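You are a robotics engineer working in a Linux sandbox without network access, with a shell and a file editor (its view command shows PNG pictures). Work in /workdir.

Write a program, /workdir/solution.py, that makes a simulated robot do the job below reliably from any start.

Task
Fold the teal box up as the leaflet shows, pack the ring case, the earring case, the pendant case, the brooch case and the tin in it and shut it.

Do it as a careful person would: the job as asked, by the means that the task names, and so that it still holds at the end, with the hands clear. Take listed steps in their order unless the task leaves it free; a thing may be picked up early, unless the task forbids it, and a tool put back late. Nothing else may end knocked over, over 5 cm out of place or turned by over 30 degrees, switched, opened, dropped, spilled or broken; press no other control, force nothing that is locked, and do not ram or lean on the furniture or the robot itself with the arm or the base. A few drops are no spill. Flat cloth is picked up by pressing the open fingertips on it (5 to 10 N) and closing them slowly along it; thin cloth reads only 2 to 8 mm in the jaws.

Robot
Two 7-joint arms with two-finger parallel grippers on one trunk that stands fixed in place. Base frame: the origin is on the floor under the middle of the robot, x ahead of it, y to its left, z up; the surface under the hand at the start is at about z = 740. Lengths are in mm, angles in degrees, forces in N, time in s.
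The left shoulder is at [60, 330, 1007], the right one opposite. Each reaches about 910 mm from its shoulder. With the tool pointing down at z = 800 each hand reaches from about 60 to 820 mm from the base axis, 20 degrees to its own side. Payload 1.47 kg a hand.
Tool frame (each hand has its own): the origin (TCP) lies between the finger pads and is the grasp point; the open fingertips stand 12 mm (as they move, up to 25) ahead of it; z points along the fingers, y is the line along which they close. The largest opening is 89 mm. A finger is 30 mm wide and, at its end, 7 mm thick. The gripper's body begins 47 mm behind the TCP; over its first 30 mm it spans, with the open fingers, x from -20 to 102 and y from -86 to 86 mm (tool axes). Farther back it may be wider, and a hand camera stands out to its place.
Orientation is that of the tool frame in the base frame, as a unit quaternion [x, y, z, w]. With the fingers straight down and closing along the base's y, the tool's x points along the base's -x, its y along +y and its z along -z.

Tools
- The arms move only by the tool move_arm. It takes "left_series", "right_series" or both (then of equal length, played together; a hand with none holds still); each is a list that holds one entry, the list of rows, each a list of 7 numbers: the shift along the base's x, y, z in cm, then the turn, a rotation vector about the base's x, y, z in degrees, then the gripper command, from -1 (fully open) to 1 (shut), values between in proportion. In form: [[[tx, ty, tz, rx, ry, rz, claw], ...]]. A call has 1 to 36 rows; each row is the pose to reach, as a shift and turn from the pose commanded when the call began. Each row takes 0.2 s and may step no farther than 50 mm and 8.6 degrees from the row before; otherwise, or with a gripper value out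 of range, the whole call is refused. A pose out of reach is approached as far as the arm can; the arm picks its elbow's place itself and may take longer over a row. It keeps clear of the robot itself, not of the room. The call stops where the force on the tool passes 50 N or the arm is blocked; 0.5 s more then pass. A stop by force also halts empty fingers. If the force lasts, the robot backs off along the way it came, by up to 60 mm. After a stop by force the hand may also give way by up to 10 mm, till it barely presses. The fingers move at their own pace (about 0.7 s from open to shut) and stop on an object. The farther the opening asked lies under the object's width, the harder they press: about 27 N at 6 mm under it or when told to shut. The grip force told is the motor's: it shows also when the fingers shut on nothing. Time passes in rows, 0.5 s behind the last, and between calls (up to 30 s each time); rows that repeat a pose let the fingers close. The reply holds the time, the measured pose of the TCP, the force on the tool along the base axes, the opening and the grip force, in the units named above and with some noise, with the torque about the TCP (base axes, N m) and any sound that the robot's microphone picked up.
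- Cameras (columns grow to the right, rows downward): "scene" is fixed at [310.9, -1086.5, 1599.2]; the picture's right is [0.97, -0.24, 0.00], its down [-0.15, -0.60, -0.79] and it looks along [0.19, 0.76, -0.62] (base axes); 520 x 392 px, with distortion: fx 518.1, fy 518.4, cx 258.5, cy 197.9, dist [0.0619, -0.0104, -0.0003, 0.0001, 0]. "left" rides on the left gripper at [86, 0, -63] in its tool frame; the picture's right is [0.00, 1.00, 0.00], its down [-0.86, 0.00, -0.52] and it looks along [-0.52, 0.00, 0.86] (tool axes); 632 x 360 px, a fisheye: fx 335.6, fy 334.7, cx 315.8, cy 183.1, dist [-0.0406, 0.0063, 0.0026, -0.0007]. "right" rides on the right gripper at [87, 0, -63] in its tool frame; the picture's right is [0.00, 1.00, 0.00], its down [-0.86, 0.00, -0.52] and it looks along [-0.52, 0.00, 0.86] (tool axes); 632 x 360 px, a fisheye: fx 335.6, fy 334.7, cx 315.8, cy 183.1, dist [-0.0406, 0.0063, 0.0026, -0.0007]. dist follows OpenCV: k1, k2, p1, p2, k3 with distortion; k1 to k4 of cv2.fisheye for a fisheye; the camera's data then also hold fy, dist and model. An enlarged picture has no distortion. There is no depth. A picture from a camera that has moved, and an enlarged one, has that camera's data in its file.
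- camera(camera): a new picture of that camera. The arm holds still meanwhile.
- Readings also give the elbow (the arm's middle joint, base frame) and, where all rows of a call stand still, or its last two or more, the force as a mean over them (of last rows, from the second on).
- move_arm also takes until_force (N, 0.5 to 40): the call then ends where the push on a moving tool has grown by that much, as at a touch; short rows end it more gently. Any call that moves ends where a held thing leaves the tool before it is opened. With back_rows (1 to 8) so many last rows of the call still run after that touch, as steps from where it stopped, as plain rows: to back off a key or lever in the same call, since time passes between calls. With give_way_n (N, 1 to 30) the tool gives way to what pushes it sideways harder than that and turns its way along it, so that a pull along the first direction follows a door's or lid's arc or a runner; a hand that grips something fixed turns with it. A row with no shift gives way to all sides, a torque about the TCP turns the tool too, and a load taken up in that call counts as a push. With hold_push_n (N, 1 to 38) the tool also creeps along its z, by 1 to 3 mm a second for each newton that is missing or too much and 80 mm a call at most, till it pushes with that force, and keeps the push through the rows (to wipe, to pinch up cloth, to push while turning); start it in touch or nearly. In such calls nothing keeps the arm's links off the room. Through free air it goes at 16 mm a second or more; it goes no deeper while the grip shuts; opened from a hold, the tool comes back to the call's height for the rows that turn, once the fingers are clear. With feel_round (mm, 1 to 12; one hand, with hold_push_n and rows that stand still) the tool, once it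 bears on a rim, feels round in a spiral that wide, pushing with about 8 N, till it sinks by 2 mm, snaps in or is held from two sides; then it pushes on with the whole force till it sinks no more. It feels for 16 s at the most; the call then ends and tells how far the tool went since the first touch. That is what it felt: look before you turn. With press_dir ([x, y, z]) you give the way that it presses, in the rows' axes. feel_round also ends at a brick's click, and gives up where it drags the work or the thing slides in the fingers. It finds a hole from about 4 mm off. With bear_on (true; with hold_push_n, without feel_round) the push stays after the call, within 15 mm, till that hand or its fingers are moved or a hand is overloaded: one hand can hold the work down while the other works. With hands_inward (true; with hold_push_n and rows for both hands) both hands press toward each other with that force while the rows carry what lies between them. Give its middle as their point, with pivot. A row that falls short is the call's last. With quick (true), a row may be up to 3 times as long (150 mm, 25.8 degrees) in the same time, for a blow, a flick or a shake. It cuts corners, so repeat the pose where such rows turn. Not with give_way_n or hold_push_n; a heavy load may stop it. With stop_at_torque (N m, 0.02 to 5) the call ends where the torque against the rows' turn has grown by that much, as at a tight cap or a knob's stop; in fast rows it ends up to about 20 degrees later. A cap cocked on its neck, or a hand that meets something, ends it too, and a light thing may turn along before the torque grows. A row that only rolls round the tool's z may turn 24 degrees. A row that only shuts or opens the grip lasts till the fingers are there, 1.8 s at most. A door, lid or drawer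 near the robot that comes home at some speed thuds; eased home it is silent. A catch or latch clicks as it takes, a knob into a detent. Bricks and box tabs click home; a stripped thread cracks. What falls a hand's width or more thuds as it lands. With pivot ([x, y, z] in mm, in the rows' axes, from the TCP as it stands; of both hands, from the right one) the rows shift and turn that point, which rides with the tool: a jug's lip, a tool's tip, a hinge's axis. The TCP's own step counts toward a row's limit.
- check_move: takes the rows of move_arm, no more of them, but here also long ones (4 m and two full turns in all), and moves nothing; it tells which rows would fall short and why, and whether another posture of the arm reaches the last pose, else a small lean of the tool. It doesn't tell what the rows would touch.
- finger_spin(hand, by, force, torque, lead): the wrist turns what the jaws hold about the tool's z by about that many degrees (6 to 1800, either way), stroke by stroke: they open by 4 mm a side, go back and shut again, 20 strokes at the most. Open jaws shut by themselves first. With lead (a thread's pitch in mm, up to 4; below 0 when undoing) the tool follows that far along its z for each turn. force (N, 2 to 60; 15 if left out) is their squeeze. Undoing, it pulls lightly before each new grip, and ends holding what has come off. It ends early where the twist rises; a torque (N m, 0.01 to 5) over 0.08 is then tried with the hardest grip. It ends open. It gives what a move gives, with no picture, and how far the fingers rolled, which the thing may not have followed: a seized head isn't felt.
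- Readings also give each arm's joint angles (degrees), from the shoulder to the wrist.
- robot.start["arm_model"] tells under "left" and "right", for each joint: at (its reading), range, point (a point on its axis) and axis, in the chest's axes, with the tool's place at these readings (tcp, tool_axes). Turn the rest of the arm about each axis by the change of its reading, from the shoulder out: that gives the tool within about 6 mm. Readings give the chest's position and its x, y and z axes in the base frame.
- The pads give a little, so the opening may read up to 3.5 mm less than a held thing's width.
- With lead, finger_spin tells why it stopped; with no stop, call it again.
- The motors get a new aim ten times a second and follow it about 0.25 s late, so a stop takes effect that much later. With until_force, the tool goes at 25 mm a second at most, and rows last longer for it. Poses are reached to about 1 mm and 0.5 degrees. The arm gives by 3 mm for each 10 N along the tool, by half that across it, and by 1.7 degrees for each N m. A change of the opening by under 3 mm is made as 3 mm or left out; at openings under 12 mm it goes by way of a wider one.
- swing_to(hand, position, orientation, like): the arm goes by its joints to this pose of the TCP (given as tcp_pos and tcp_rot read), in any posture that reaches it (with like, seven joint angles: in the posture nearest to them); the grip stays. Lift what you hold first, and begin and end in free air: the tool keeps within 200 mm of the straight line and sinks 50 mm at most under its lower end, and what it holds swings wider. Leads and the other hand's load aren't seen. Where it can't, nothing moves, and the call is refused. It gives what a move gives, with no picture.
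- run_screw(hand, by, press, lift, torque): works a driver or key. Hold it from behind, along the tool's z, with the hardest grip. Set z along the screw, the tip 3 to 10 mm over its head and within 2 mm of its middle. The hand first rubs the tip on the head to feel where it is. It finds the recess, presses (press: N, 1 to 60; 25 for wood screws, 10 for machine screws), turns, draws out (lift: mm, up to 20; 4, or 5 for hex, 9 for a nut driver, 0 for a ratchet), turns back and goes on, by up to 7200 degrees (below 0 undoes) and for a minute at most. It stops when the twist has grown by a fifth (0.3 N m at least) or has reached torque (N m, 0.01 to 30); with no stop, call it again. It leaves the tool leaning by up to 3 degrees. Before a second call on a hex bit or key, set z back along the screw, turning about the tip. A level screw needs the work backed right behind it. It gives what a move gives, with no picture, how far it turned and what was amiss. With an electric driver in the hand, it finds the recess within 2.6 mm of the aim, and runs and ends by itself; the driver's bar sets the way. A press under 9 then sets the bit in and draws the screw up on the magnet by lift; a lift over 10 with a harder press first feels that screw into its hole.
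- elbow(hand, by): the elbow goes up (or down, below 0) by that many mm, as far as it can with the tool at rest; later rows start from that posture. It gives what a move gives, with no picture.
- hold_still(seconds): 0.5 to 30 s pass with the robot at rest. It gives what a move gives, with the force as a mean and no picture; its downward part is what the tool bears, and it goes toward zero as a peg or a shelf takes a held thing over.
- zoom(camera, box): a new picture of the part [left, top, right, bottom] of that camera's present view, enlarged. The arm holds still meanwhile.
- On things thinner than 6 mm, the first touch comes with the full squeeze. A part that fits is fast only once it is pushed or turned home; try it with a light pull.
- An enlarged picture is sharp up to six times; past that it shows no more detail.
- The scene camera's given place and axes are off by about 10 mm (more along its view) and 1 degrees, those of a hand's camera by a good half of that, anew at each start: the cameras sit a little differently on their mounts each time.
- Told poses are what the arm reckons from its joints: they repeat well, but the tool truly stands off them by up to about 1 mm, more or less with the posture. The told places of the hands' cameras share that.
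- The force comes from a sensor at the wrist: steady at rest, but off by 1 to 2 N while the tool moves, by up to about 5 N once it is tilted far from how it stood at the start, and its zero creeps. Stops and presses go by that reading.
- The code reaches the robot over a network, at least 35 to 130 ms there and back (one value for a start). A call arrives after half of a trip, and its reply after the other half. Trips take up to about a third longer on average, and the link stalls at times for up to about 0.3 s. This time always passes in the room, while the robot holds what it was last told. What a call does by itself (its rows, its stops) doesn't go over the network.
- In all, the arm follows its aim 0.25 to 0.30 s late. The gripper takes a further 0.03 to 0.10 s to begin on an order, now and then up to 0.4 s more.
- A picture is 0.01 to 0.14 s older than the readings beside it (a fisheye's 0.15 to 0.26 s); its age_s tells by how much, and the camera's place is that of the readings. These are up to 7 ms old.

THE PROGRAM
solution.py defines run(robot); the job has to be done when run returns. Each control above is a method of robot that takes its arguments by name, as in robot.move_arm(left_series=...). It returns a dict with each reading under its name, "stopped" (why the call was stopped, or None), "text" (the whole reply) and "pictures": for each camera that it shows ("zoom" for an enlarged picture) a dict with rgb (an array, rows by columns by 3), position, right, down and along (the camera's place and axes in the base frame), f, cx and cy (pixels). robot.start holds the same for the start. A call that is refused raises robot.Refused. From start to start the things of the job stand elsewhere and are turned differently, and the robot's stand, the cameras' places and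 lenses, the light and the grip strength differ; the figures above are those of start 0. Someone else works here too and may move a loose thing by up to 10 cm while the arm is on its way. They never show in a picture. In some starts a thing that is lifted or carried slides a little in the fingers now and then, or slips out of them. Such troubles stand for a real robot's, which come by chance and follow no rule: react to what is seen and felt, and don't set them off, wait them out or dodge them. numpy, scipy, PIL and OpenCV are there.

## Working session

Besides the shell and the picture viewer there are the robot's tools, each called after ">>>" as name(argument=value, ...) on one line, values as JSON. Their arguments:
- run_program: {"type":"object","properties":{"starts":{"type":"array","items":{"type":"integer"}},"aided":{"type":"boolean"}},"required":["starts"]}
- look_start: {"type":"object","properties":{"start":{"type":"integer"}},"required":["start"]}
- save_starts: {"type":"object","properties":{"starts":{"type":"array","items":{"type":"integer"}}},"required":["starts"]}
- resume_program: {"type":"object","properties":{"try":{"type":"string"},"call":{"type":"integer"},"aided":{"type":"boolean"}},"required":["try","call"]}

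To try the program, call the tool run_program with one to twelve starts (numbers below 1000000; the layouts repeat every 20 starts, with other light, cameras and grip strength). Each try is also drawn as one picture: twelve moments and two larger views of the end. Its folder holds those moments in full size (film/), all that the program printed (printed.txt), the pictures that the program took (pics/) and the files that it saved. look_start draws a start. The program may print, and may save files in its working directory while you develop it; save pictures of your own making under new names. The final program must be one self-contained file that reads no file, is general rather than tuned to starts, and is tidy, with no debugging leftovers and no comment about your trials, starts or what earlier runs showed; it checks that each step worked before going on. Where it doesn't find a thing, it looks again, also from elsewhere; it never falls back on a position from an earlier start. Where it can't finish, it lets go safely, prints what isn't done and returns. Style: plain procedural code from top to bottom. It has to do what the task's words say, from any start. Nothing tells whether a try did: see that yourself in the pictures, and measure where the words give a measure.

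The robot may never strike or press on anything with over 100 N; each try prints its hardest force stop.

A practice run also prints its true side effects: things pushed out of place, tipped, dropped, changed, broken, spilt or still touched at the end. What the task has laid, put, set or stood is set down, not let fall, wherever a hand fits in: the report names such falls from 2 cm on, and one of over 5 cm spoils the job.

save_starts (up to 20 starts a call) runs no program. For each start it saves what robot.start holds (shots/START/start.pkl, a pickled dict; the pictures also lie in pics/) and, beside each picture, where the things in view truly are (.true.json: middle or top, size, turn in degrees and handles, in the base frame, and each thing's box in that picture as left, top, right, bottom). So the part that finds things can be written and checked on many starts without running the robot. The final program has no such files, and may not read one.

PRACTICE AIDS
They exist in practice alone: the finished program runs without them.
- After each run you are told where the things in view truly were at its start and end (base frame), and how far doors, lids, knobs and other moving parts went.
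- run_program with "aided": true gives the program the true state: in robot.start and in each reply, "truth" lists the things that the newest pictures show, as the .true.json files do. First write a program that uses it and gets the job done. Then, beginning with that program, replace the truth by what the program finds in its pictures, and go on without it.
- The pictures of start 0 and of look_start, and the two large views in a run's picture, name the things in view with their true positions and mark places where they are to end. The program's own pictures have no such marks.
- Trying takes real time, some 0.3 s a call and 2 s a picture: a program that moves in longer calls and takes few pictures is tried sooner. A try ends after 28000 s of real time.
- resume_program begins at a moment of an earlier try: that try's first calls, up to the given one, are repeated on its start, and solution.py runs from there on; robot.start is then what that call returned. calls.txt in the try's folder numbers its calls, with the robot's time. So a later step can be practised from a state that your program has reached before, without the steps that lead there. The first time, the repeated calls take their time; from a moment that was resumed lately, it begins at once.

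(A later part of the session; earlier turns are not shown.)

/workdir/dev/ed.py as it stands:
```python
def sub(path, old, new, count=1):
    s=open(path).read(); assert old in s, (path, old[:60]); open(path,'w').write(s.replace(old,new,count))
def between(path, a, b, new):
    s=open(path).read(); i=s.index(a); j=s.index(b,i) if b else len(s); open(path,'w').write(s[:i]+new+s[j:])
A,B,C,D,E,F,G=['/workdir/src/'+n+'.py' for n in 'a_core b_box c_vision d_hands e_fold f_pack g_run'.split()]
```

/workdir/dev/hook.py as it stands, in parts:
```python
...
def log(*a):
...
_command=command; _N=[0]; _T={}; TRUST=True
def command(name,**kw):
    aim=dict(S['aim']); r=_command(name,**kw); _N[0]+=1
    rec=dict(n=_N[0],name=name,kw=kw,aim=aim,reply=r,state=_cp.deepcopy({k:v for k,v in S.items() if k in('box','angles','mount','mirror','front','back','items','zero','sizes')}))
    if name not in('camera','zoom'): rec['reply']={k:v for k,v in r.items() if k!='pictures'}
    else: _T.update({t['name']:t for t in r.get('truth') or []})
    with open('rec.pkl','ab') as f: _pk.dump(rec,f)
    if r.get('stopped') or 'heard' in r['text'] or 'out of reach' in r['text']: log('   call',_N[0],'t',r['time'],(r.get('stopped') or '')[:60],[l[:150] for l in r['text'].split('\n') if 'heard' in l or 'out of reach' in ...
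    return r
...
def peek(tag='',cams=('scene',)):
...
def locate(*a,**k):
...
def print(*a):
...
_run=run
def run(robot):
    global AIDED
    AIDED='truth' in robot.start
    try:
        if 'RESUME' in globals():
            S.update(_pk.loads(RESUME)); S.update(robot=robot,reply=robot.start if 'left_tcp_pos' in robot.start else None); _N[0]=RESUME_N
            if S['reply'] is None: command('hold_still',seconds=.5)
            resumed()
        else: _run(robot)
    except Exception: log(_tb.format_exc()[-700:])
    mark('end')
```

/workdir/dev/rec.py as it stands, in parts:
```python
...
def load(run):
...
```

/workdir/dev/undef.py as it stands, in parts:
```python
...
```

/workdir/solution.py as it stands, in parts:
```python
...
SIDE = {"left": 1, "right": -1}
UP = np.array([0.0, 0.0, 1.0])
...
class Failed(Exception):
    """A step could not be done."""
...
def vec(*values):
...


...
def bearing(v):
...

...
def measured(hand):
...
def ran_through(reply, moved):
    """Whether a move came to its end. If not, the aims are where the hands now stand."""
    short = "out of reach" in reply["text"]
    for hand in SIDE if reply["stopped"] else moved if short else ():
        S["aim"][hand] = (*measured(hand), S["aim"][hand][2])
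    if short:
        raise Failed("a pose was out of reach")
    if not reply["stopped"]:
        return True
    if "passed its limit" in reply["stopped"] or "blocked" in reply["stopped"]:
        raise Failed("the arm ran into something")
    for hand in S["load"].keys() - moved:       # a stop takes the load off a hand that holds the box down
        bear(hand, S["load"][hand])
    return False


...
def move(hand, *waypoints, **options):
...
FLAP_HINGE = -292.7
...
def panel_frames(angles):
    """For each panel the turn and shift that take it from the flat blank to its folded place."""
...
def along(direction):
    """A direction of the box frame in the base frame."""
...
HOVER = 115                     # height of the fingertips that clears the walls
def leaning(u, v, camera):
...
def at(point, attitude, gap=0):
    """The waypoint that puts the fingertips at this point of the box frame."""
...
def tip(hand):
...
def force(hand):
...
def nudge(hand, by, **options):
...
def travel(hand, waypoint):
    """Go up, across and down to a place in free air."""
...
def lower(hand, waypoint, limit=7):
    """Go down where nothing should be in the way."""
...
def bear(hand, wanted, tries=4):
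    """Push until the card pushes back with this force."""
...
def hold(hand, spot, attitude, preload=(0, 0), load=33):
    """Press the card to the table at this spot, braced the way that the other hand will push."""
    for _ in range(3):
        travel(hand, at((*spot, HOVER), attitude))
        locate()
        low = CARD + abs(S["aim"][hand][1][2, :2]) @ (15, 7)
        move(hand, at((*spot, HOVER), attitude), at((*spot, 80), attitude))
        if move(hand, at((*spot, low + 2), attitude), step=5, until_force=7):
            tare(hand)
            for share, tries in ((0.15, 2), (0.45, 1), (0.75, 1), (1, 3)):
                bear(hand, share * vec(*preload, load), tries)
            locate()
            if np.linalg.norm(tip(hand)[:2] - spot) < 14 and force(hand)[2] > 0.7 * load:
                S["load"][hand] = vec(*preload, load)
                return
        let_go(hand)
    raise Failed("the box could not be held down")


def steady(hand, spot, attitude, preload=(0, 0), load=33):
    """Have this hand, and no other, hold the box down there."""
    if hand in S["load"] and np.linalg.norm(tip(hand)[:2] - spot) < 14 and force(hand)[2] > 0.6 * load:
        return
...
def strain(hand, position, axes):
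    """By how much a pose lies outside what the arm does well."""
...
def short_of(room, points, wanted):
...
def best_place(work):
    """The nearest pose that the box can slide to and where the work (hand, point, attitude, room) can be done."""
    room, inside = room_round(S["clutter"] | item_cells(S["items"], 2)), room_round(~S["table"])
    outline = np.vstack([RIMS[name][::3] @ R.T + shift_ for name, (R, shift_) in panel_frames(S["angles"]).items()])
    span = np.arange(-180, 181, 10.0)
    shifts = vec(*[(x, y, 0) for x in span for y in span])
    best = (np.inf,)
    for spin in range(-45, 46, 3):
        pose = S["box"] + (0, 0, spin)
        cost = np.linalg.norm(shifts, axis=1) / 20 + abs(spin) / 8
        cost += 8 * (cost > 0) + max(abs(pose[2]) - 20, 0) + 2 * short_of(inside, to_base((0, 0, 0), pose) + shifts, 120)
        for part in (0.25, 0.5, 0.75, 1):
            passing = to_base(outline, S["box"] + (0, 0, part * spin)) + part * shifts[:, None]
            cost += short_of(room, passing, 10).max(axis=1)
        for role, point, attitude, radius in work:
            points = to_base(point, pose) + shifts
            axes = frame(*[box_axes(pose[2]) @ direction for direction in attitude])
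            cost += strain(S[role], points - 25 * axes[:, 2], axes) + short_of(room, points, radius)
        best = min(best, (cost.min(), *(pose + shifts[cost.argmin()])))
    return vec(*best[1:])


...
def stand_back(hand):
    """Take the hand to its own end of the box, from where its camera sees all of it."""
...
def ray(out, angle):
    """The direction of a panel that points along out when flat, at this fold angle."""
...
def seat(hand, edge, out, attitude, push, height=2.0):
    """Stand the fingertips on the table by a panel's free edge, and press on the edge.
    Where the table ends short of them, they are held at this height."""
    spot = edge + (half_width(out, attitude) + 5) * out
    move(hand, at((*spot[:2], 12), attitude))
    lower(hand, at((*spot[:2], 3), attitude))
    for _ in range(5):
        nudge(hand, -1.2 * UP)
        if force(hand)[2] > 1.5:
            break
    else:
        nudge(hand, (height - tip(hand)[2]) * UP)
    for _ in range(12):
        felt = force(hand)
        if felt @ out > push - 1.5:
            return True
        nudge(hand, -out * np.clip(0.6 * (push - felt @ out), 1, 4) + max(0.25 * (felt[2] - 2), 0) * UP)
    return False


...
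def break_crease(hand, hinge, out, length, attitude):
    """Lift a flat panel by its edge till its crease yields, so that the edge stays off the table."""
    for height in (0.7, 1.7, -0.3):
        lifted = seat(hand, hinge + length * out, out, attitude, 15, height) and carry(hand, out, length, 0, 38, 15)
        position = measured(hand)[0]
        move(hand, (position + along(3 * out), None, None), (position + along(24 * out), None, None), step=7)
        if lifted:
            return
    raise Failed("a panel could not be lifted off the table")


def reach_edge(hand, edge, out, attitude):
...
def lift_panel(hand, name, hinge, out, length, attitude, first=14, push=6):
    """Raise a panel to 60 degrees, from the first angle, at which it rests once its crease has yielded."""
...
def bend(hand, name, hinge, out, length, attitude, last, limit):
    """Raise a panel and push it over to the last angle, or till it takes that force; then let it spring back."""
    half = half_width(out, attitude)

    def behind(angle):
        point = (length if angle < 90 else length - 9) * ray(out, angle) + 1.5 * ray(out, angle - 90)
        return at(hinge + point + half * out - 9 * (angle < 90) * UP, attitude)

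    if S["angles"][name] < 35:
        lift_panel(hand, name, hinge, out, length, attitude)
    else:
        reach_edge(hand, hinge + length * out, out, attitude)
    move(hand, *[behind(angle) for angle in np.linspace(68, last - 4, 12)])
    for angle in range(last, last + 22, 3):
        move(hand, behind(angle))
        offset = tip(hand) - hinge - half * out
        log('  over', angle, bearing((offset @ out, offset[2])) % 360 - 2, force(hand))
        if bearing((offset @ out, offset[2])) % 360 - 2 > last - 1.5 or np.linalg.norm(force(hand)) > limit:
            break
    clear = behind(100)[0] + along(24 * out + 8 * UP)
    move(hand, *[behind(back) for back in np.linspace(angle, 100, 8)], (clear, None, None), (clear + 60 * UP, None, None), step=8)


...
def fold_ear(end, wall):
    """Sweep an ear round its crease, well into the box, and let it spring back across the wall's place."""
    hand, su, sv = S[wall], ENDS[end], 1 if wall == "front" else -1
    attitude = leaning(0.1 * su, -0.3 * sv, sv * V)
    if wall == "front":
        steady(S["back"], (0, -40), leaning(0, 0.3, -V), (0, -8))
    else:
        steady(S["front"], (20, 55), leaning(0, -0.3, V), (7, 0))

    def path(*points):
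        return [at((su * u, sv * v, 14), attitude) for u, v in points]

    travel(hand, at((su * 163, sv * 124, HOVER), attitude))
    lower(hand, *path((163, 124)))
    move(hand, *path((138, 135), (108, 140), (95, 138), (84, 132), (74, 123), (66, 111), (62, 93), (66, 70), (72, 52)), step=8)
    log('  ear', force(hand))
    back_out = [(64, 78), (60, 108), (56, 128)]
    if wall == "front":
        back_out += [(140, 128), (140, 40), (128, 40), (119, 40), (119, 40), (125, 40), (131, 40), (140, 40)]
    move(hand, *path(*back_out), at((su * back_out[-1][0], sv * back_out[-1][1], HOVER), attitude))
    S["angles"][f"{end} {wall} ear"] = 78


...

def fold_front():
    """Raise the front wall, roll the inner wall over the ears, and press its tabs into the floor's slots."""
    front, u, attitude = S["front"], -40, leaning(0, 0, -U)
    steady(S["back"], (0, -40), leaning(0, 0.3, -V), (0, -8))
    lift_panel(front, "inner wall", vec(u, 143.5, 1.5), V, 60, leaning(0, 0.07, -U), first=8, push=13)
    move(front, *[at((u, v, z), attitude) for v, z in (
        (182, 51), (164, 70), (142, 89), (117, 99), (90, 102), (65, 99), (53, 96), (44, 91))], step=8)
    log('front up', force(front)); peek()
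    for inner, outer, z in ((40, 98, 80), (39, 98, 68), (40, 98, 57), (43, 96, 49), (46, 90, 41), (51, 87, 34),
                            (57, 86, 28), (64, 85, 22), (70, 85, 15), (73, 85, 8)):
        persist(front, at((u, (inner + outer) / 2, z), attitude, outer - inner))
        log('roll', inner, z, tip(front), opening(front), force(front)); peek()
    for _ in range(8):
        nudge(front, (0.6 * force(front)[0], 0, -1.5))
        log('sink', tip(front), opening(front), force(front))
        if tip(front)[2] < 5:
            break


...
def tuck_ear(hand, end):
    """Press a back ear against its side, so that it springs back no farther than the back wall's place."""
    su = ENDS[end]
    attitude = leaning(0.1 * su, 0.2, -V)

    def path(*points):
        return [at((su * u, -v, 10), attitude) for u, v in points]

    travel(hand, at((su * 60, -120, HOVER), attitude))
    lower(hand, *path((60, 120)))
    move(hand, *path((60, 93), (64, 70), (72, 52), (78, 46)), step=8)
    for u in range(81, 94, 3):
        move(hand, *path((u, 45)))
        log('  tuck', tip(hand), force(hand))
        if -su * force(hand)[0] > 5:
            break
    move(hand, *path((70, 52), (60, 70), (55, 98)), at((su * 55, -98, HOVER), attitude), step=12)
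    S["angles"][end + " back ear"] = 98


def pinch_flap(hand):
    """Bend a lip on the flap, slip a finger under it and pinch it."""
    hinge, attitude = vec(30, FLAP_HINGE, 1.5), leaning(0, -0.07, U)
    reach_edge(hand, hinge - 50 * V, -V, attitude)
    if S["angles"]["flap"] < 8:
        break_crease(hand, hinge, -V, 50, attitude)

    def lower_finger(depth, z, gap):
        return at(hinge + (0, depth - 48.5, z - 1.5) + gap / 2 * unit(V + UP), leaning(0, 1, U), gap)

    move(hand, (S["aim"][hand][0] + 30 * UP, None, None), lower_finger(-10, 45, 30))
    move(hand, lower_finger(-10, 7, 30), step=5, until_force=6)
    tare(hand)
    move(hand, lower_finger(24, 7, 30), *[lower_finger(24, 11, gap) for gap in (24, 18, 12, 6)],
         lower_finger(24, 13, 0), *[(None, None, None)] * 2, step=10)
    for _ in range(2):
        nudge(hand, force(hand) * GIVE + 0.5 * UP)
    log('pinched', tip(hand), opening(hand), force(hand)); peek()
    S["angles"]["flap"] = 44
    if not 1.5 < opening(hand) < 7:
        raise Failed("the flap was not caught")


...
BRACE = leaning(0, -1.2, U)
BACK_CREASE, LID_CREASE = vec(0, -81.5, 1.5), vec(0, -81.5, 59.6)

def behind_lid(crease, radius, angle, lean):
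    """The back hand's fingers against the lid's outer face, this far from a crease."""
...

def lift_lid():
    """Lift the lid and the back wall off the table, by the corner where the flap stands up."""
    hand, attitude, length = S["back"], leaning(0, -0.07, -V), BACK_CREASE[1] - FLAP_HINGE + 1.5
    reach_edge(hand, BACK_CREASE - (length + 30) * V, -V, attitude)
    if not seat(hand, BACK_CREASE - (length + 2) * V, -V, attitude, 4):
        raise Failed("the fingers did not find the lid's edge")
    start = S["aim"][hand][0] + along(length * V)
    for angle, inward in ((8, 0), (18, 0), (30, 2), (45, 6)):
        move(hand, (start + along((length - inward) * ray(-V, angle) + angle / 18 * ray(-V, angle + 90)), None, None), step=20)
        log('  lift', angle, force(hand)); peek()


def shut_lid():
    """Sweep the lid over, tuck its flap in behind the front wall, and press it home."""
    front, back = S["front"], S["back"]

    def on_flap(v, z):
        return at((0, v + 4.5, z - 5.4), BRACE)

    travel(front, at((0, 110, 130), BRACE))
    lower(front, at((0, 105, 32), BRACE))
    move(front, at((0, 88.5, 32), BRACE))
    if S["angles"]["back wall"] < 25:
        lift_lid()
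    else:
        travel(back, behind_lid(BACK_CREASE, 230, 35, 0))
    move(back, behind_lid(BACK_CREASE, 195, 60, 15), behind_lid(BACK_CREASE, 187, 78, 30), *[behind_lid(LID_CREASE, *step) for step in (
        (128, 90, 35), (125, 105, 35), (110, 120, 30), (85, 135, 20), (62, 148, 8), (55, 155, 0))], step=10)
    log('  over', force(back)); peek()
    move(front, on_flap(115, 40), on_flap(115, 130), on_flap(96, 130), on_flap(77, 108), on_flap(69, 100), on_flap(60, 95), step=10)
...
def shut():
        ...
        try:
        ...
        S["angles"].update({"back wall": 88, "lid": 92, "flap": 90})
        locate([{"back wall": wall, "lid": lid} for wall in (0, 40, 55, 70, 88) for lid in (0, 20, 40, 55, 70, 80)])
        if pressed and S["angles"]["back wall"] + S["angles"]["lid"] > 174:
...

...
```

```bash
cd /workdir && cat > dev/B <<'E'
#!/bin/bash
# dev/B [run call 'python body of resumed()']...
cd /workdir; cat src/*.py dev/hook.py > solution.py
if [ -n "$1" ]; then python3 - "$@" <<'P' >> solution.py
import sys,glob,zlib,base64,pickle,re,os
a=sys.argv[1:]
print("import zlib,base64\nRESUMES=[]")
for run,call,body in zip(a[::3],a[1::3],a[2::3]):
    d=sorted(glob.glob(f'/workdir/runs/{run}*'))[0]; call=int(call)
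    n=max(k for k in (int(re.findall(r'(\d+)\.pkl',f)[0]) for f in glob.glob(d+'/state*.pkl')) if k<=call)
    S=pickle.load(open(f'{d}/state{n}.pkl','rb'))
    if n!=call:
        with open(d+'/rec.pkl','rb') as f:
            while True:
                r=pickle.load(f)
                if r['n']==call+1: S.update(r['state'],aim=r['aim']); break
    S.setdefault('colours',{k:k for k in S['sizes']})
    print(f"def resumed():\n    front,back=S['front'],S['back']")
    for l in body.split('\n'): print('    '+l)
    print(f"RESUMES.append((zlib.decompress(base64.b64decode({base64.b64encode(zlib.compress(pickle.dumps(S)))!r})),{call},resumed))")
P
fi
python3 dev/undef.py
E
python3 - <<'P'
exec(open('/workdir/dev/ed.py').read())
H='/workdir/dev/hook.py'
between(H,"        if 'RESUME' in globals():","        else: _run(robot)","""        if 'RESUMES' in globals():
            S.update(robot=robot,reply=robot.start,heard='')
            if 'left_tcp_pos' not in robot.start: _command('hold_still',seconds=.5)
            blob,_N[0],body=min(RESUMES,key=lambda r:sum(np.linalg.norm(_pk.loads(r[0])['aim'][h][0]-measured(h)[0]) for h in SIDE))
            S.update(_pk.loads(blob)); body()
""")
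sub(H,"('box','angles','mount','mirror','front','back','items','zero','sizes')","('box','angles','mount','mirror','front','back','items','zero','sizes','load','stand','packed','colours')")
sub(A,"""    short = "out of reach" in reply["text"]
""","""    short, aims = "out of reach" in reply["text"], dict(S["aim"])
""")
sub(A,"""        bear(hand, S["load"][hand])
""","""        move(hand, aims[hand])
""")
sub(E,"for height in (0.7, 1.7, -0.3):","for height in (-2, 0.2, -0.7):")
sub(E,"""        if felt @ out > push - 1.5:
            return True
        nudge""","""        if felt @ out > push - 1.5:
            return True
        if (edge - tip(hand)) @ out > 5:
            break
        nudge""")
sub(D,"""            cost += strain(S[role], points - 25 * axes[:, 2], axes) + short_of(room, points, radius)
""","""            cost += strain(S[role], points - 25 * axes[:, 2], axes) + short_of(room, points, radius)
            cost += 0.6 * (point[2] == 0) * short_of(inside, points, 14)
""")
between(E,"    def path(*points):\n        return [at((su * u, sv * v, 14)","    travel(hand, at((su * 163","""    def path(*points, z=14):
        return [at((su * u, sv * v, z), attitude) for u, v in points]

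""")
between(E,"    back_out = [(64, 78)","    S[\"angles\"][f\"{end} {wall} ear\"] = 78","""    move(hand, *path((64, 78), (60, 108), (56, 128)))
    if wall == "front":     # the sweep has pulled the side outward: set it upright again
        move(hand, *path((140, 128)), *path((140, 40), (124, 40), (114.5, 40), (114.5, 40), (121, 40), (128, 40), (140, 40), z=30))
    nudge(hand, (HOVER - tip(hand)[2]) * UP)
""")
between(E,"def fold_front():","    for inner, outer, z in","""def raise_front():
    \"\"\"Raise the front wall by pushing on the inner wall, and stay there, with the fingertips on it.\"\"\"
    front, attitude = S["front"], leaning(0, 0.07, -U)
    for _ in range(4):
        steady(S["back"], (0, -40), leaning(0, 0.3, -V), (0, -8))
        R, shift_ = panel_frames(S["angles"])["inner wall"]
        edge = R @ (-40, 203.5, 1.5) + shift_
        if edge[2] < 25:
            lift_panel(front, "inner wall", vec(-40, 143.5, 1.5), V, 60, attitude, first=8, push=13)
        else:
            reach_edge(front, edge + 7 * V - 35 * UP, V, attitude)
        move(front, *[at((-40, v, z), leaning(0, 0, -U)) for v, z in (
            (181, 47), (164, 68), (142, 88), (117, 99), (90, 102), (65, 99), (53, 96), (44, 91))], step=8)
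        log('front up', force(front)); peek()
        if force(front)[2] > 1.2:
            return
        stand_back(front)
        locate([{"front wall": wall, "inner wall": inner} for wall in range(0, 51, 10) for inner in (15, 30, 45)])
    raise Failed("the front wall could not be raised")


def roll_front():
    \"\"\"Roll the inner wall over the ears, between the fingers, till its tabs stand on the floor.\"\"\"
    front, u, attitude = S["front"], -40, leaning(0, 0, -U)
""")
between(E,"    travel(hand, at((su * 60, -120, HOVER), attitude))","def pinch_flap","""    for _ in range(3):
        travel(hand, at((su * 60, -120, HOVER), attitude))
        locate()
        move(hand, at((su * 60, -120, HOVER), attitude))
        lower(hand, *path((60, 120)))
        move(hand, *path((60, 93), (64, 70), (72, 52), (78, 46)), step=8)
        for u in range(81, 94, 3):
            move(hand, *path((u, 45)))
            log('  tuck', tip(hand), force(hand))
            pressed = -su * force(hand)[0] > 5
            if pressed:
                break
        move(hand, *path((70, 52), (60, 70), (55, 98)), at((su * 55, -98, HOVER), attitude), step=12)
        if pressed:
            S["angles"][end + " back ear"] = 98
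            return
    raise Failed(f"the {end} back ear could not be pressed in")


""")
sub(G,"    fold_front()\n","    raise_front()\n    roll_front()\n")

between(F,"def lift_lid():","def shut_lid():","""def lid_corner():
    \"\"\"How far the crease between lid and flap is from the back wall's, and at which angle.\"\"\"
    R, shift_ = panel_frames(S["angles"])["lid"]
    _, v, z = R @ (0, FLAP_HINGE, 1.5) + shift_ - BACK_CREASE
    return np.hypot(v, z), bearing((-v, z))


def lift_lid():
    \"\"\"Lift the lid and the back wall off the table, by the corner where the flap stands up, and let them
    spring back. Pushing along the lid would buckle its crease, so the fingers keep to the corner's arc.\"\"\"
    hand, attitude, length = S["back"], leaning(0, -0.07, -V), lid_corner()[0] + 1.5
    reach_edge(hand, BACK_CREASE - (length + 30) * V, -V, attitude)
    if not seat(hand, BACK_CREASE - (length + 2) * V, -V, attitude, 4):
        raise Failed("the fingers did not find the lid's edge")
    start = S["aim"][hand][0] + along(length * V)
    for angle in (8, 18, 30, 42, 54, 66, 78):
        move(hand, (start + along(length * ray(-V, angle) + min(angle, 36) / 18 * ray(-V, angle + 90)), None, None), step=20)
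        log('  lift', angle, length, force(hand) @ ray(-V, angle), -force(hand) @ ray(-V, angle + 90)); peek()
        length += np.clip(0.5 * (force(hand) @ ray(-V, angle) - 2.5), -1, 2)
    move(hand, *[(start + along((length + out) * ray(-V, angle)), None, None) for out, angle in ((20, 76), (55, 60), (65, 45))], step=20)
    locate(LID_FOLDS)


""")
between(F,"    if S[\"angles\"][\"back wall\"] < 25:","    log('  over'","""    for _ in range(3):
        if lid_corner()[1] < 20:
            lift_lid()
    radius, angle = lid_corner()
    log('  corner', radius, angle)
    if angle < 20:
        raise Failed("the lid could not be lifted off the table")
    travel(back, behind_lid(BACK_CREASE, radius + 55, angle, 30))
    move(back, behind_lid(BACK_CREASE, radius + 30, angle - 10, 30), behind_lid(BACK_CREASE, radius - 24, angle - 8, 30), step=10)
    for part in (0.25,0.5,0.75,1):
        move(back, behind_lid(BACK_CREASE, radius - 24, angle + part * (78 - angle), 30), step=10)
        log('  sweep', force(back)); peek()
    move(back, *[behind_lid(LID_CREASE, *step) for step in (
        (128, 90, 35), (125, 105, 35), (110, 120, 30), (85, 135, 20), (62, 148, 8), (55, 155, 0))], step=10)
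""")
sub(F,"""BACK_CREASE, LID_CREASE =""","""LID_FOLDS = [{"back wall": wall, "lid": lid} for wall in (0, 15, 28, 40, 55, 70, 88) for lid in (0, 20, 40, 55, 70, 80)]
BACK_CREASE, LID_CREASE =""")
sub(F,"""locate([{"back wall": wall, "lid": lid} for wall in (0, 40, 55, 70, 88) for lid in (0, 20, 40, 55, 70, 80)])""","locate(LID_FOLDS)")
P
dev/B 058_start31 779 'shut()' 058_start38 258 'peek("",("scene",back))
for v,z in ((182,51),(173,60),(164,70),(142,89)):
    move(front,at((-40,v,z),leaning(0,0,-U)),step=8); log(v,z,tip(front),force(front)); peek("",("scene",back))'
```

```text
(no output)
```

>>> resume_program(try="058_start38", call=258, aided=true)

```text
start 38: the program ran to its end; ended at 435 s after 14 calls; force stops 0; side effects: order box is still touched; picture: runs/059_start38/film.png
truly, at the start (base frame, mm): teal box middle [563.0, -13.0, 741.0], turned 159.0 degrees; ring case middle [548.0, 330.0, 756.0], turned 9.0 degrees; teal box inside top [563.0, -15.0, 743.0], turned 159.0 degrees; earring case middle [770.0, 236.0, 753.0], turned -135.0 degrees; pendant case middle [702.0, 402.0, 753.0], turned -87.0 degrees; brooch case middle [864.0, -341.0, 754.0], turned 76.0 degrees; tin middle [715.0, -340.0, 752.0], turned -104.0 degrees; teal box left lid wing middle [596.0, -261.0, 741.0], turned to 0.0 degrees (shut 90.0, open 0.0); teal box lid middle [486.0, -215.0, 741.0], turned to -0.0 degrees (shut 90.0, open 0.0); teal box left back ear middle [647.0, -161.0, 741.0], turned to 0.0 degrees (shut 90.0, open 0.0); teal box lid flap middle [450.0, -309.0, 741.0], turned to 0.0 degrees (shut 90.0, open 0.0); teal box back wall middle [524.0, -117.0, 741.0], turned to -0.0 degrees (shut 90.0, open 0.0); teal box right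 lid wing middle [373.0, -176.0, 741.0], turned to 0.0 degrees (shut 90.0, open 0.0); teal box right front ear middle [480.0, 134.0, 741.0], turned to -0.0 degrees (shut 90.0, open 0.0); teal box left side middle [685.0, -60.0, 741.0], turned to 0.0 degrees (shut 90.0, open 0.0); teal box right side middle [442.0, 34.0, 741.0], turned to 0.0 degrees (shut 90.0, open 0.0)
truly, at the end (base frame, mm): teal box middle [527.0, 36.0, 741.0], turned 165.0 degrees; ring case middle [548.0, 330.0, 756.0], turned 9.0 degrees; teal box inside top [526.0, 34.0, 743.0], turned 165.0 degrees; earring case middle [770.0, 236.0, 753.0], turned -135.0 degrees; pendant case middle [702.0, 402.0, 753.0], turned -87.0 degrees; brooch case middle [864.0, -341.0, 754.0], turned 76.0 degrees; tin middle [715.0, -340.0, 752.0], turned -104.0 degrees; teal box back wall middle [498.0, -71.0, 742.0], turned to 0.0 degrees (shut 90.0, open 0.0); teal box left back ear middle [577.0, -65.0, 773.0], turned to 78.0 degrees (shut 90.0, open 0.0); teal box right back ear middle [432.0, -26.0, 773.0], turned to 76.9 degrees (shut 90.0, open 0.0); teal box right front ear middle [476.0, 137.0, 773.0], turned to 78.9 degrees (shut 90.0, open 0.0); teal box left side middle [627.0, 9.0, 771.0], turned to 85.1 degrees (shut 90.0, open 0.0); teal box inner wall middle [572.0, 204.0, 749.0], turned to 13.8 degrees (shut 90.0, open 0.0); teal box right side middle [427.0, 63.0, 771.0], turned to 85.6 degrees (shut 90.0, open 0.0); teal box wall top middle [564.0, 174.0, 742.0], turned to 0.7 degrees (shut 90.0, open 0.0); teal box front wall middle [556.0, 143.0, 742.0], turned to 0.3 degrees (shut 90.0, open 0.0)
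truly, parts that move: teal box left lid wing turns from 90 (shut) to 0 (open) degrees: 0 at the start, 0 to 0 on the way, 0 at the end; teal box lid turns from 90 (shut) to 0 (open) degrees: -0 at the start, -0 to -0 on the way, -0 at the end; teal box left back ear turns from 90 (shut) to 0 (open) degrees: 0 at the start, -24.8 to 150.9 on the way, 78 at the end; teal box lid flap turns from 90 (shut) to 0 (open) degrees: 0 at the start, 0 to 0 on the way, 0 at the end; teal box back wall turns from 90 (shut) to 0 (open) degrees: -0 at the start, -0 to -0 on the way, 0 at the end; teal box right lid wing turns from 90 (shut) to 0 (open) degrees: 0 at the start, 0 to 0 on the way, -0 at the end; teal box right front ear turns from 90 (shut) to 0 (open) degrees: -0 at the start, -29.4 to 148.1 on the way, 78.9 at the end; teal box left side turns from 90 (shut) to 0 (open) degrees: 0 at the start, 0 to 145.7 on the way, 85.1 at the end
```

>>> resume_program(try="058_start31", call=779, aided=true)

```text
start 31: the program ran to its end; ended at 1658 s after 297 calls; force stops 1, the hardest at 50 N; side effects: none; picture: runs/060_start31/film.png
truly, at the start (base frame, mm): teal box middle [443.0, 121.0, 741.0], turned -172.0 degrees; ring case middle [557.0, 416.0, 756.0], turned -99.0 degrees; teal box inside top [443.0, 120.0, 743.0], turned -172.0 degrees; earring case middle [427.0, 449.0, 753.0], turned -153.0 degrees; pendant case middle [635.0, 248.0, 753.0], turned 90.0 degrees; brooch case middle [564.0, -309.0, 754.0], turned 91.0 degrees; tin middle [325.0, -228.0, 752.0], turned 158.0 degrees; teal box lid middle [472.0, -93.0, 741.0], turned to 0.0 degrees (shut 90.0, open 0.0); teal box back wall middle [458.0, 12.0, 741.0],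 turned to -0.0 degrees (shut 90.0, open 0.0); teal box right lid wing middle [354.0, -112.0, 741.0], turned to 0.0 degrees (shut 90.0, open 0.0); teal box lid flap middle [486.0, -193.0, 741.0], turned to 0.0 degrees (shut 90.0, open 0.0); teal box left lid wing middle [591.0, -80.0, 741.0], turned to 0.0 degrees (shut 90.0, open 0.0); teal box right back ear middle [328.0, -3.0, 741.0], turned to 0.0 degrees (shut 90.0, open 0.0); teal box inner wall middle [419.0, 295.0, 741.0], turned to -0.0 degrees (shut 90.0, open 0.0); teal box left back ear middle [587.0, 32.0, 741.0], turned to 0.0 degrees (shut 90.0, open 0.0); teal box wall top middle [424.0, 263.0, 741.0], turned to -0.0 degrees (shut 90.0, open 0.0)
truly, at the end (base frame, mm): teal box middle [476.0, 93.0, 741.0], turned 179.0 degrees; ring case middle [415.0, 124.0, 759.0], turned 178.0 degrees; teal box inside top [476.0, 92.0, 743.0], turned 179.0 degrees; earring case middle [476.0, 123.0, 756.0], turned 179.0 degrees; pendant case middle [513.0, 58.0, 756.0], turned 179.0 degrees; brooch case middle [429.0, 56.0, 757.0], turned 178.0 degrees; tin middle [540.0, 125.0, 755.0], turned 120.0 degrees; teal box wall top middle [477.0, 172.0, 800.0], turned to 87.4 degrees (shut 90.0, open 0.0); teal box front wall middle [477.0, 175.0, 771.0], turned to 89.5 degrees (shut 90.0, open 0.0); teal box lid middle [473.0, -119.0, 773.0], turned to -1.2 degrees (shut 90.0, open 0.0); teal box inner wall middle [477.0, 168.0, 771.0], turned to 91.9 degrees (shut 90.0, open 0.0); teal box left lid wing middle [568.0, -119.0, 795.0], turned to 94.7 degrees (shut 90.0, open 0.0); teal box right lid wing middle [378.0, -116.0, 795.0], turned to 94.7 degrees (shut 90.0, open 0.0); teal box left front ear middle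 [549.0, 171.0, 771.0], turned to 89.6 degrees (shut 90.0, open 0.0); teal box back wall middle [474.0, -16.0, 749.0], turned to 14.2 degrees (shut 90.0, open 0.0); teal box lid flap middle [472.0, -199.0, 814.0], turned to 64.9 degrees (shut 90.0, open 0.0)
truly, parts that move: teal box lid turns from 90 (shut) to 0 (open) degrees: 0 at the start, -1.6 to 9.7 on the way, -1.2 at the end; teal box back wall turns from 90 (shut) to 0 (open) degrees: -0 at the start, -0 to 90.6 on the way, 14.2 at the end; teal box right lid wing turns from 90 (shut) to 0 (open) degrees: 0 at the start, 0 to 167.7 on the way, 94.7 at the end; teal box lid flap turns from 90 (shut) to 0 (open) degrees: 0 at the start, -8.6 to 118.1 on the way, 64.9 at the end; teal box left lid wing turns from 90 (shut) to 0 (open) degrees: 0 at the start, 0 to 167.8 on the way, 94.7 at the end; teal box right back ear turns from 90 (shut) to 0 (open) degrees: 0 at the start, -21.1 to 172 on the way, 97.5 at the end; teal box inner wall turns from 90 (shut) to 0 (open) degrees: -0 at the start, -0 to 122.2 on the way, 91.9 at the end; teal box left back ear turns from 90 (shut) to 0 (open) degrees: 0 at the start, -25.9 to 172 on the way, 97.6 at the end
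lid: the lid could not be lifted off the table
lid: the lid could not be lifted off the table
lid: the lid could not be lifted off the table
```

```bash
cd /workdir; ls -dlt --time-style=full-iso runs/* | head -3; dev/L 059 170; dev/S 060 'MARK shut' 'MARK end' 170
```

```text
drwxr-xr-x 4 agent agent 4096 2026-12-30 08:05:15.737953840 +0000 runs/060_start31
drwxr-xr-x 4 agent agent 4096 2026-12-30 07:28:42.221861322 +0000 runs/059_start38
drwxr-xr-x 4 agent agent 4096 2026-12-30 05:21:05.853538389 +0000 runs/058_start25
=== 059_start38
      T  wt=14 iw=35 fs=85 fbe=78 ns=86 nfe=79 nbe=77 (array([-1.6,  0.2]), np.float64(0.4), 0)
182 51 [-40.2 181.2  50.6] [0.  0.6 0.2]
      T  iw=14 fs=85 fbe=78 ns=86 nfe=79 nbe=77 (array([-1.8,  0.1]), np.float64(0.3), 0)
173 60 [-40.5 172.7  59.9] [ 0.2  0.  -0. ]
      T  iw=14 fs=85 fbe=78 ns=86 nfe=79 nbe=77 (array([-1.6,  0.2]), np.float64(0.4), 0)
164 70 [-40.5 163.9  69.9] [ 0.1  0.1 -0. ]
      T  iw=14 fs=85 fbe=78 ns=86 nfe=79 nbe=77 (array([-1.6,  0.4]), np.float64(0.6), 0)
142 89 [-40.3 141.3  88.8] [ 0.1 -0.1 -0.1]
      T  iw=14 fs=85 fbe=78 ns=86 nfe=79 nbe=77 (array([-1.7,  0.6]), np.float64(0.4), 0)
MARK end call 272 t 434.5 [45, 14, -28, 122, 9, 46, 176] [39, 28, -5, 119, 35, 23, 108]
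MARK shut call 779 t 1284.4 [-6, -6, 1, 133, 0, 53, 63] [8, -7, -2, 134, 0, 53, 75]
 lift 8 212.7 2.8 0.3
 T fw=90 wt=88 iw=92 l=-1 f=88 fww=95 nww=95 (([0.3, 4.7]), (0.8), 0)
 lift 18 212.9 3.2 0.1
 T fw=90 wt=88 iw=92 f=77 fww=95 nww=95 (([0.3, 4.7]), (0.8), 0)
 lift 30 213.2 2.2 0.1
 T fw=90 wt=88 iw=92 l=2 f=67 fww=95 nww=95 (([0.3, 4.7]), (0.8), 0)
 lift 42 213.1 -0.3 0.2
 T fw=90 wt=88 iw=92 l=4 f=66 fww=95 nww=95 (([0.3, 2.7]), (0.8), 0)
 lift 54 212.1 -0.7 -0.1
 T fw=90 wt=88 iw=92 l=5 f=66 fww=95 nww=95 (([0.3, 2.7]), (0.8), 0)
 lift 66 211.1 -0.6 0.1
 T fw=90 wt=88 iw=92 l=6 f=66 fww=95 nww=95 (([0.3, 2.7]), (0.8), 0)
 lift 78 210.1 -0.6 -0.2
 T fw=90 wt=88 iw=92 l=8 f=66 fww=95 nww=95 (([0.3, 2.7]), (0.8), 0)
 LOC 818 [476.4 86.7 -0.3] err [ 0.2 0.1 -0.1] fw=90/90 wt=88/90 iw=92/90 bw=7/0 l=-2/9 f=65/60 fs=89/90 fbe=98/97 fww=95/93 ns=89/90 nbe=98/94 nww=95/93
 lift 8 212.1 -0.1 0.1
 T fw=90 wt=88 iw=92 l=-2 f=81 fs=89 fww=95 ns=89 nww=95 (([-0.6, 0.4]), (-0.4), 0)
 lift 18 211.1 -0.3 -0.1
 T fw=90 wt=88 iw=92 f=72 fs=89 fww=95 ns=89 nww=95 (([-0.6, 0.4]), (-0.4), 0)
 lift 30 210.1 0.5 0.1
 T fw=90 wt=88 iw=92 f=66 fs=89 fww=95 ns=89 nww=95 (([-0. , 0.7]), (-0.1), 0)
 lift 42 209.1 1.5 0.1
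 T fw=90 wt=88 iw=92 l=3 f=66 fs=89 fww=95 ns=89 nww=95 (([-0. , 0.9]), (-0.1), 0)
 lift 54 208.7 -0.2 -0.1
 T fw=90 wt=88 iw=92 l=4 f=66 fs=89 fbe=98 fww=95 ns=89 nww=95 (([-0.1, 0.4]), (-0.3), 0)
 lift 66 207.7 -0.2 -0.0
 T fw=90 wt=88 iw=92 l=6 f=65 fs=89 fbe=98 fww=95 ns=89 nww=95 (([-0.1, 0.4]), (-0.3), 0)
 lift 78 206.7 -0.3 -0.3
 T fw=90 wt=88 iw=92 l=7 f=65 fs=89 fbe=98 fww=95 ns=89 nbe=98 nww=95 (([-0.1, 0.4]), (-0.3), 0)
 LOC 845 [476. 86.6 -0.5] err [-0.3 -0.3 0.1] fw=90/90 wt=88/90 iw=92/90 l=-2/11 f=65/61 fs=89/90 fbe=98/97 fww=95/93 ns=89/90 nbe=98/95 nww=95/92
 lift 8 212.0 -0.2 0.3
 T fw=90 wt=88 iw=92 l=-1 f=80 fs=89 fww=95 ns=89 nww=95 (([0.3, 0.6]), (-0.1), 0)
 lift 18 211.0 -0.3 0.1
 T fw=90 wt=88 iw=92 f=70 fs=89 fww=95 ns=89 nww=95 (([0.3, 0.6]), (-0.1), 0)
 lift 30 210.0 0.8 -0.2
 T fw=90 wt=88 iw=92 f=66 fs=89 fww=95 ns=89 nww=95 (([0.3, 0.6]), (-0.1), 0)
 lift 42 209.1 0.1 -0.1
 T fw=90 wt=88 iw=92 l=3 f=66 fs=89 fww=95 ns=89 nww=95 (([0.3, 0.6]), (-0.1), 0)
 lift 54 208.1 -0.2 -0.3
 T fw=90 wt=88 iw=92 l=4 f=66 fs=89 fww=95 ns=89 nbe=98 nww=95 (([0.3, 0.6]), (-0.1), 0)
 lift 66 207.1 -0.5 -0.0
 T fw=90 wt=88 iw=92 l=6 f=65 fs=89 fww=95 ns=89 nbe=98 nww=95 (([0.3, 0.6]), (-0.1), 0)
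 lift 78 206.1 -0.6 -0.2
 T fw=90 wt=88 iw=92 bw=74 l=7 f=65 fs=89 fbe=98 fww=95 ns=89 nbe=98 nww=95 (([0.2, 0.6]), (-0.2), 0)
 LOC 873 [476.3 87.4 -0.7] err [ 0.1 0.6 -0.1] fw=90/90 wt=88/90 iw=92/90 bw=10/0 l=-1/12 f=65/59 fs=89/90 fbe=98/97 fww=95/93 ns=89/90 nbe=98/95 nww=95/92
 corner 210.2 8.9
PRINT lid: the lid could not be lifted off the table
 LOC 881 [476. 87.9 -0.9] err [-0. 1.3 -0.2] fw=90/90 wt=88/90 iw=92/90 bw=10/0 l=-1/16 fbe=98/97 fww=95/93 nbe=98/96 nww=95/97
 lift 8 211.1 0.2 0.2
 T fw=90 wt=88 iw=92 l=-1 f=80 fww=95 ns=89 nww=95 (([0.1, 2.4]), (0.1), 0)
 lift 18 210.1 -0.2 0.2
 T fw=90 wt=88 iw=92 f=70 fww=95 ns=89 nww=95 (([0.1, 2.4]), (0.1), 0)
 lift 30 209.1 -0.2 0.3
 T fw=90 wt=88 iw=92 f=66 fww=95 ns=89 nww=95 (([0.1, 2.4]), (0.1), 0)
 lift 42 208.1 -0.4 0.4
 T fw=90 wt=88 iw=92 l=2 f=66 fww=95 ns=89 nww=95 (([0.1, 2.4]), (0.1), 0)
 lift 54 207.1 -0.1 0.2
 T fw=90 wt=88 iw=92 l=4 f=65 fww=95 ns=89 nww=95 (([0.1, 2.4]), (0.1), 0)
 lift 66 206.1 -0.3 0.3
 T fw=90 wt=88 iw=92 l=6 f=65 fww=95 ns=89 nww=95 (([0.1, 2.4]), (0.1), 0)
 lift 78 205.1 -0.4 -0.1
 T fw=90 wt=88 iw=92 l=7 f=65 fww=95 ns=89 nww=95 (([0.1, 2.4]), (0.1), 0)
 LOC 914 [476.6 92.4 -0.9] err [ 0.4 2.4 -0.3] fw=90/90 wt=88/90 iw=92/90 bw=11/0 l=-1/15 f=65/90 fs=89/90 fbe=98/96 fww=95/93 ns=89/90 nbe=98/94 nww=95/94
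 lift 8 211.2 -0.6 0.3
 T fw=90 wt=88 iw=92 l=-1 f=79 fs=89 fww=95 ns=89 nww=95 (([-0.4, -2.3]), (-0.1), 0)
 lift 18 210.2 0.0 0.1
 T fw=90 wt=88 iw=92 f=71 fs=89 fww=95 ns=89 nww=95 (([-0.4, -2.3]), (-0.1), 0)
 lift 30 209.2 -0.1 0.0
 T fw=90 wt=88 iw=92 f=66 fs=89 fww=95 ns=89 nww=95 (([-0.3, -2. ]), (0.2), 0)
 lift 42 208.2 -0.5 -0.1
 T fw=90 wt=88 iw=92 l=2 f=66 fs=89 fww=95 ns=89 nww=95 (([-0.3, -2. ]), (0.2), 0)
 lift 54 207.2 -0.6 0.2
 T fw=90 wt=88 iw=92 l=4 f=66 fs=89 fww=95 ns=89 nbe=98 nww=95 (([-0.3, -2. ]), (0.2), 0)
 lift 66 206.2 -0.4 -0.1
 T fw=90 wt=88 iw=92 l=5 f=65 fs=89 fww=95 ns=89 nbe=98 nww=95 (([-0.3, -2. ]), (0.2), 0)
 lift 78 205.2 -0.7 -0.2
 T fw=90 wt=88 iw=92 bw=74 l=7 f=65 fs=89 fbe=98 fww=95 ns=89 nbe=98 nww=95 (([-0.3, -2. ]), (0.1), 0)
 LOC 941 [476.2 92.3 -0.5] err [0. 2.3 0.1] fw=90/90 wt=88/90 iw=92/90 bw=12/0 l=-1/17 f=65/90 fs=89/90 fbe=98/96 fww=95/95 ns=89/90 nbe=98/94 nww=95/93
 lift 8 210.7 0.1 0.1
 T fw=90 wt=88 iw=92 l=-1 f=83 fs=89 fww=95 ns=89 nww=95 (([-0.2, -2. ]), (-0.3), 0)
 lift 18 209.7 -0.4 0.2
 T fw=90 wt=88 iw=92 f=70 fs=89 fww=95 ns=89 nww=95 (([ 0.1, -2.2]), (-0.0), 0)
 lift 30 208.7 -0.2 0.1
 T fw=90 wt=88 iw=92 f=66 fs=89 fww=95 ns=89 nww=95 (([ 0.1, -2.2]), (-0.0), 0)
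 lift 42 207.7 -0.4 0.0
 T fw=90 wt=88 iw=92 l=2 f=66 fs=89 fww=95 ns=89 nww=95 (([ 0., -2.]), (-0.2), 0)
 lift 54 206.7 -0.3 0.2
 T fw=90 wt=88 iw=92 l=4 f=66 fs=89 fbe=98 fww=95 ns=89 nww=95 (([ 0., -2.]), (-0.2), 0)
 lift 66 205.7 -0.4 0.2
 T fw=90 wt=88 iw=92 l=5 f=65 fs=89 fbe=98 fww=95 ns=89 nww=95 (([ 0., -2.]), (-0.2), 0)
 lift 78 204.7 -0.5 0.0
 T fw=90 wt=88 iw=92 bw=74 l=7 f=65 fs=89 fbe=98 fww=95 ns=89 nbe=98 nww=95 (([ 0. , -1.9]), (-0.2), 0)
 LOC 970 [476.6 92.3 -0.7] err [ 0.4 2.3 -0. ] fw=90/90 wt=88/90 iw=92/90 bw=13/0 l=-1/19 f=65/90 fs=89/90 fbe=98/96 fww=95/95 ns=89/90 nbe=98/94 nww=95/93
 corner 208.9 13.8
PRINT lid: the lid could not be lifted off the table
 LOC 978 [476.3 91.4 -0.7] err [ 0.3 1.4 -0. ] fw=90/90 wt=88/90 iw=92/90 bw=13/0 l=-1/21 fbe=98/95 fww=95/95 nbe=98/95 nww=95/95
 lift 8 209.8 -0.3 -0.1
 T fw=90 wt=88 iw=92 l=-1 f=84 fs=89 fww=95 nww=95 (([-0.5, 2.4]), (0.1), 0)
 lift 18 208.8 -0.6 -0.1
 T fw=90 wt=88 iw=92 f=71 fs=89 fww=95 nww=95 (([-0.5, 2.4]), (0.1), 0)
 lift 30 207.8 0.2 0.1
 T fw=90 wt=87 iw=92 f=66 fs=89 fww=95 nww=95 (([-0.5, 2.4]), (0.1), 0)
 lift 42 206.8 -0.7 -0.2
 T fw=90 wt=87 iw=92 l=2 f=66 fs=89 fww=95 nww=95 (([-0.6, 2.9]), (-0.0), 0)
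 lift 54 205.8 -0.4 -0.2
 T fw=90 wt=87 iw=92 l=4 f=66 fs=89 fww=95 nww=95 (([-0.5, 2.4]), (0.1), 0)
 lift 66 204.8 -0.3 -0.2
 T fw=90 wt=87 iw=92 l=5 f=65 fs=89 fww=95 nww=95 (([-0.5, 2.4]), (0.1), 0)
 lift 78 203.8 -0.4 -0.4
 T fw=90 wt=87 iw=92 l=7 f=65 fs=89 fww=95 nww=95 (([-0.5, 2.4]), (0.1), 0)
 LOC 1012 [476.2 95.3 -0.5] err [0.4 1.7 0.3] fw=90/90 wt=87/90 iw=92/90 bw=13/0 l=-1/21 f=65/90 fs=89/90 fbe=98/95 fww=95/96 ns=89/90 nbe=98/95 nww=95/93
 lift 8 210.0 -0.4 0.2
 T fw=90 wt=87 iw=92 l=-1 f=84 fs=89 fww=95 ns=89 nww=95 (([-0.4, -2.2]), (-0.2), 0)
 lift 18 209.0 -0.5 0.2
 T fw=90 wt=87 iw=92 f=70 fs=89 fww=95 ns=89 nww=95 (([-0.4, -2.2]), (-0.2), 0)
 lift 30 208.0 -0.9 0.1
 T fw=90 wt=87 iw=92 f=66 fs=89 fww=95 ns=89 nww=95 (([-0.4, -2.2]), (-0.2), 0)
 lift 42 207.0 -0.7 0.0
 T fw=90 wt=87 iw=92 l=2 f=66 fs=89 fww=95 ns=89 nww=95 (([-0.4, -1.4]), (-0.2), 0)
 lift 54 206.0 -0.5 -0.0
 T fw=90 wt=87 iw=92 l=4 f=65 fs=89 fbe=98 fww=95 ns=89 nww=95 (([-0.4, -1.4]), (-0.2), 0)
 lift 66 205.0 -0.6 -0.2
 T fw=90 wt=87 iw=92 l=5 f=65 fs=89 fbe=98 fww=95 ns=89 nww=95 (([-0.4, -1.4]), (-0.2), 0)
 lift 78 204.0 -0.3 -0.5
 T fw=90 wt=87 iw=92 bw=75 l=7 f=65 fs=89 fbe=98 fww=95 ns=89 nbe=98 nww=95 (([-0.3, -1.5]), (-0.2), 0)
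 LOC 1040 [476.5 95.6 -0.4] err [0.7 1.8 0.2] fw=90/90 wt=87/90 iw=92/90 bw=14/0 l=-1/22 f=65/90 fs=89/90 fbe=98/95 fww=95/96 ns=89/90 nbe=98/95 nww=95/93
 lift 8 209.7 -0.5 -0.1
 T fw=90 wt=87 iw=92 l=-1 f=84 fs=89 fww=95 ns=89 nww=95 (([-0.8, -2.3]), (-0.4), 0)
 lift 18 208.7 -0.6 -0.1
 T fw=90 wt=87 iw=92 f=71 fs=89 fww=95 ns=89 nww=95 (([-0.8, -2.3]), (-0.4), 0)
 lift 30 207.7 -0.5 -0.2
 T fw=90 wt=87 iw=92 f=66 fs=89 fww=95 ns=89 nww=95 (([-0.8, -2. ]), (-0.4), 0)
 lift 42 206.7 -0.5 -0.2
 T fw=90 wt=87 iw=92 l=2 f=66 fs=89 fww=95 ns=89 nww=95 (([-0.8, -1.5]), (-0.2), 0)
 lift 54 205.7 -0.1 -0.4
 T fw=90 wt=87 iw=92 l=4 f=66 fs=89 fbe=98 fww=95 ns=89 nww=95 (([-0.8, -1.5]), (-0.2), 0)
 lift 66 204.7 -0.4 -0.6
 T fw=90 wt=87 iw=92 l=5 f=65 fs=89 fbe=98 fww=95 ns=89 nww=95 (([-0.8, -1.8]), (-0.2), 0)
 lift 78 203.7 -0.3 -0.3
 T fw=90 wt=87 iw=92 bw=75 l=6 f=65 fs=89 fbe=98 fww=95 ns=89 nbe=98 nww=95 (([-0.7, -1.8]), (-0.2), 0)
 LOC 1068 [476.3 95. -0.6] err [0.5 1.4 0.2] fw=90/90 wt=87/90 iw=92/90 bw=14/0 l=-1/23 f=65/90 fs=89/90 fbe=98/94 fww=95/97 ns=89/90 nbe=98/95 nww=95/94
 corner 207.9 16.5
PRINT lid: the lid could not be lifted off the table
 LOC 1076 [475.9 93.1 -0.6] err [-0.1 -0.2 0.1] fw=90/90 wt=87/90 iw=92/90 bw=14/14 l=-1/0 f=65/90 fbe=98/94 fww=95/96 nww=95/96
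Traceback (most recent call last):
 File "solution.py", line 1649, in run
 S.update(_pk.loads(blob)); body()
 ~~~~^^
 File "solution.py", line 1657, in resumed
 shut()
 ~~~~^^
 File "solution.py", line 1628, in g
 mark(f.__name__+' '+' '.join(x for x in a if isinstance(x,str))); return f(*a,**k)
 ~^^^^^^^^
 File "solution.py", line 1464, in shut
 raise Failed("the lid would not stay shut")
<run_path>.Failed: the lid would not stay shut

MARK end call 1076 t 1658.0 [-55, 6, 46, 131, 50, 67, -40] [35, 8, -1, 116, 0, 56, 102]
```

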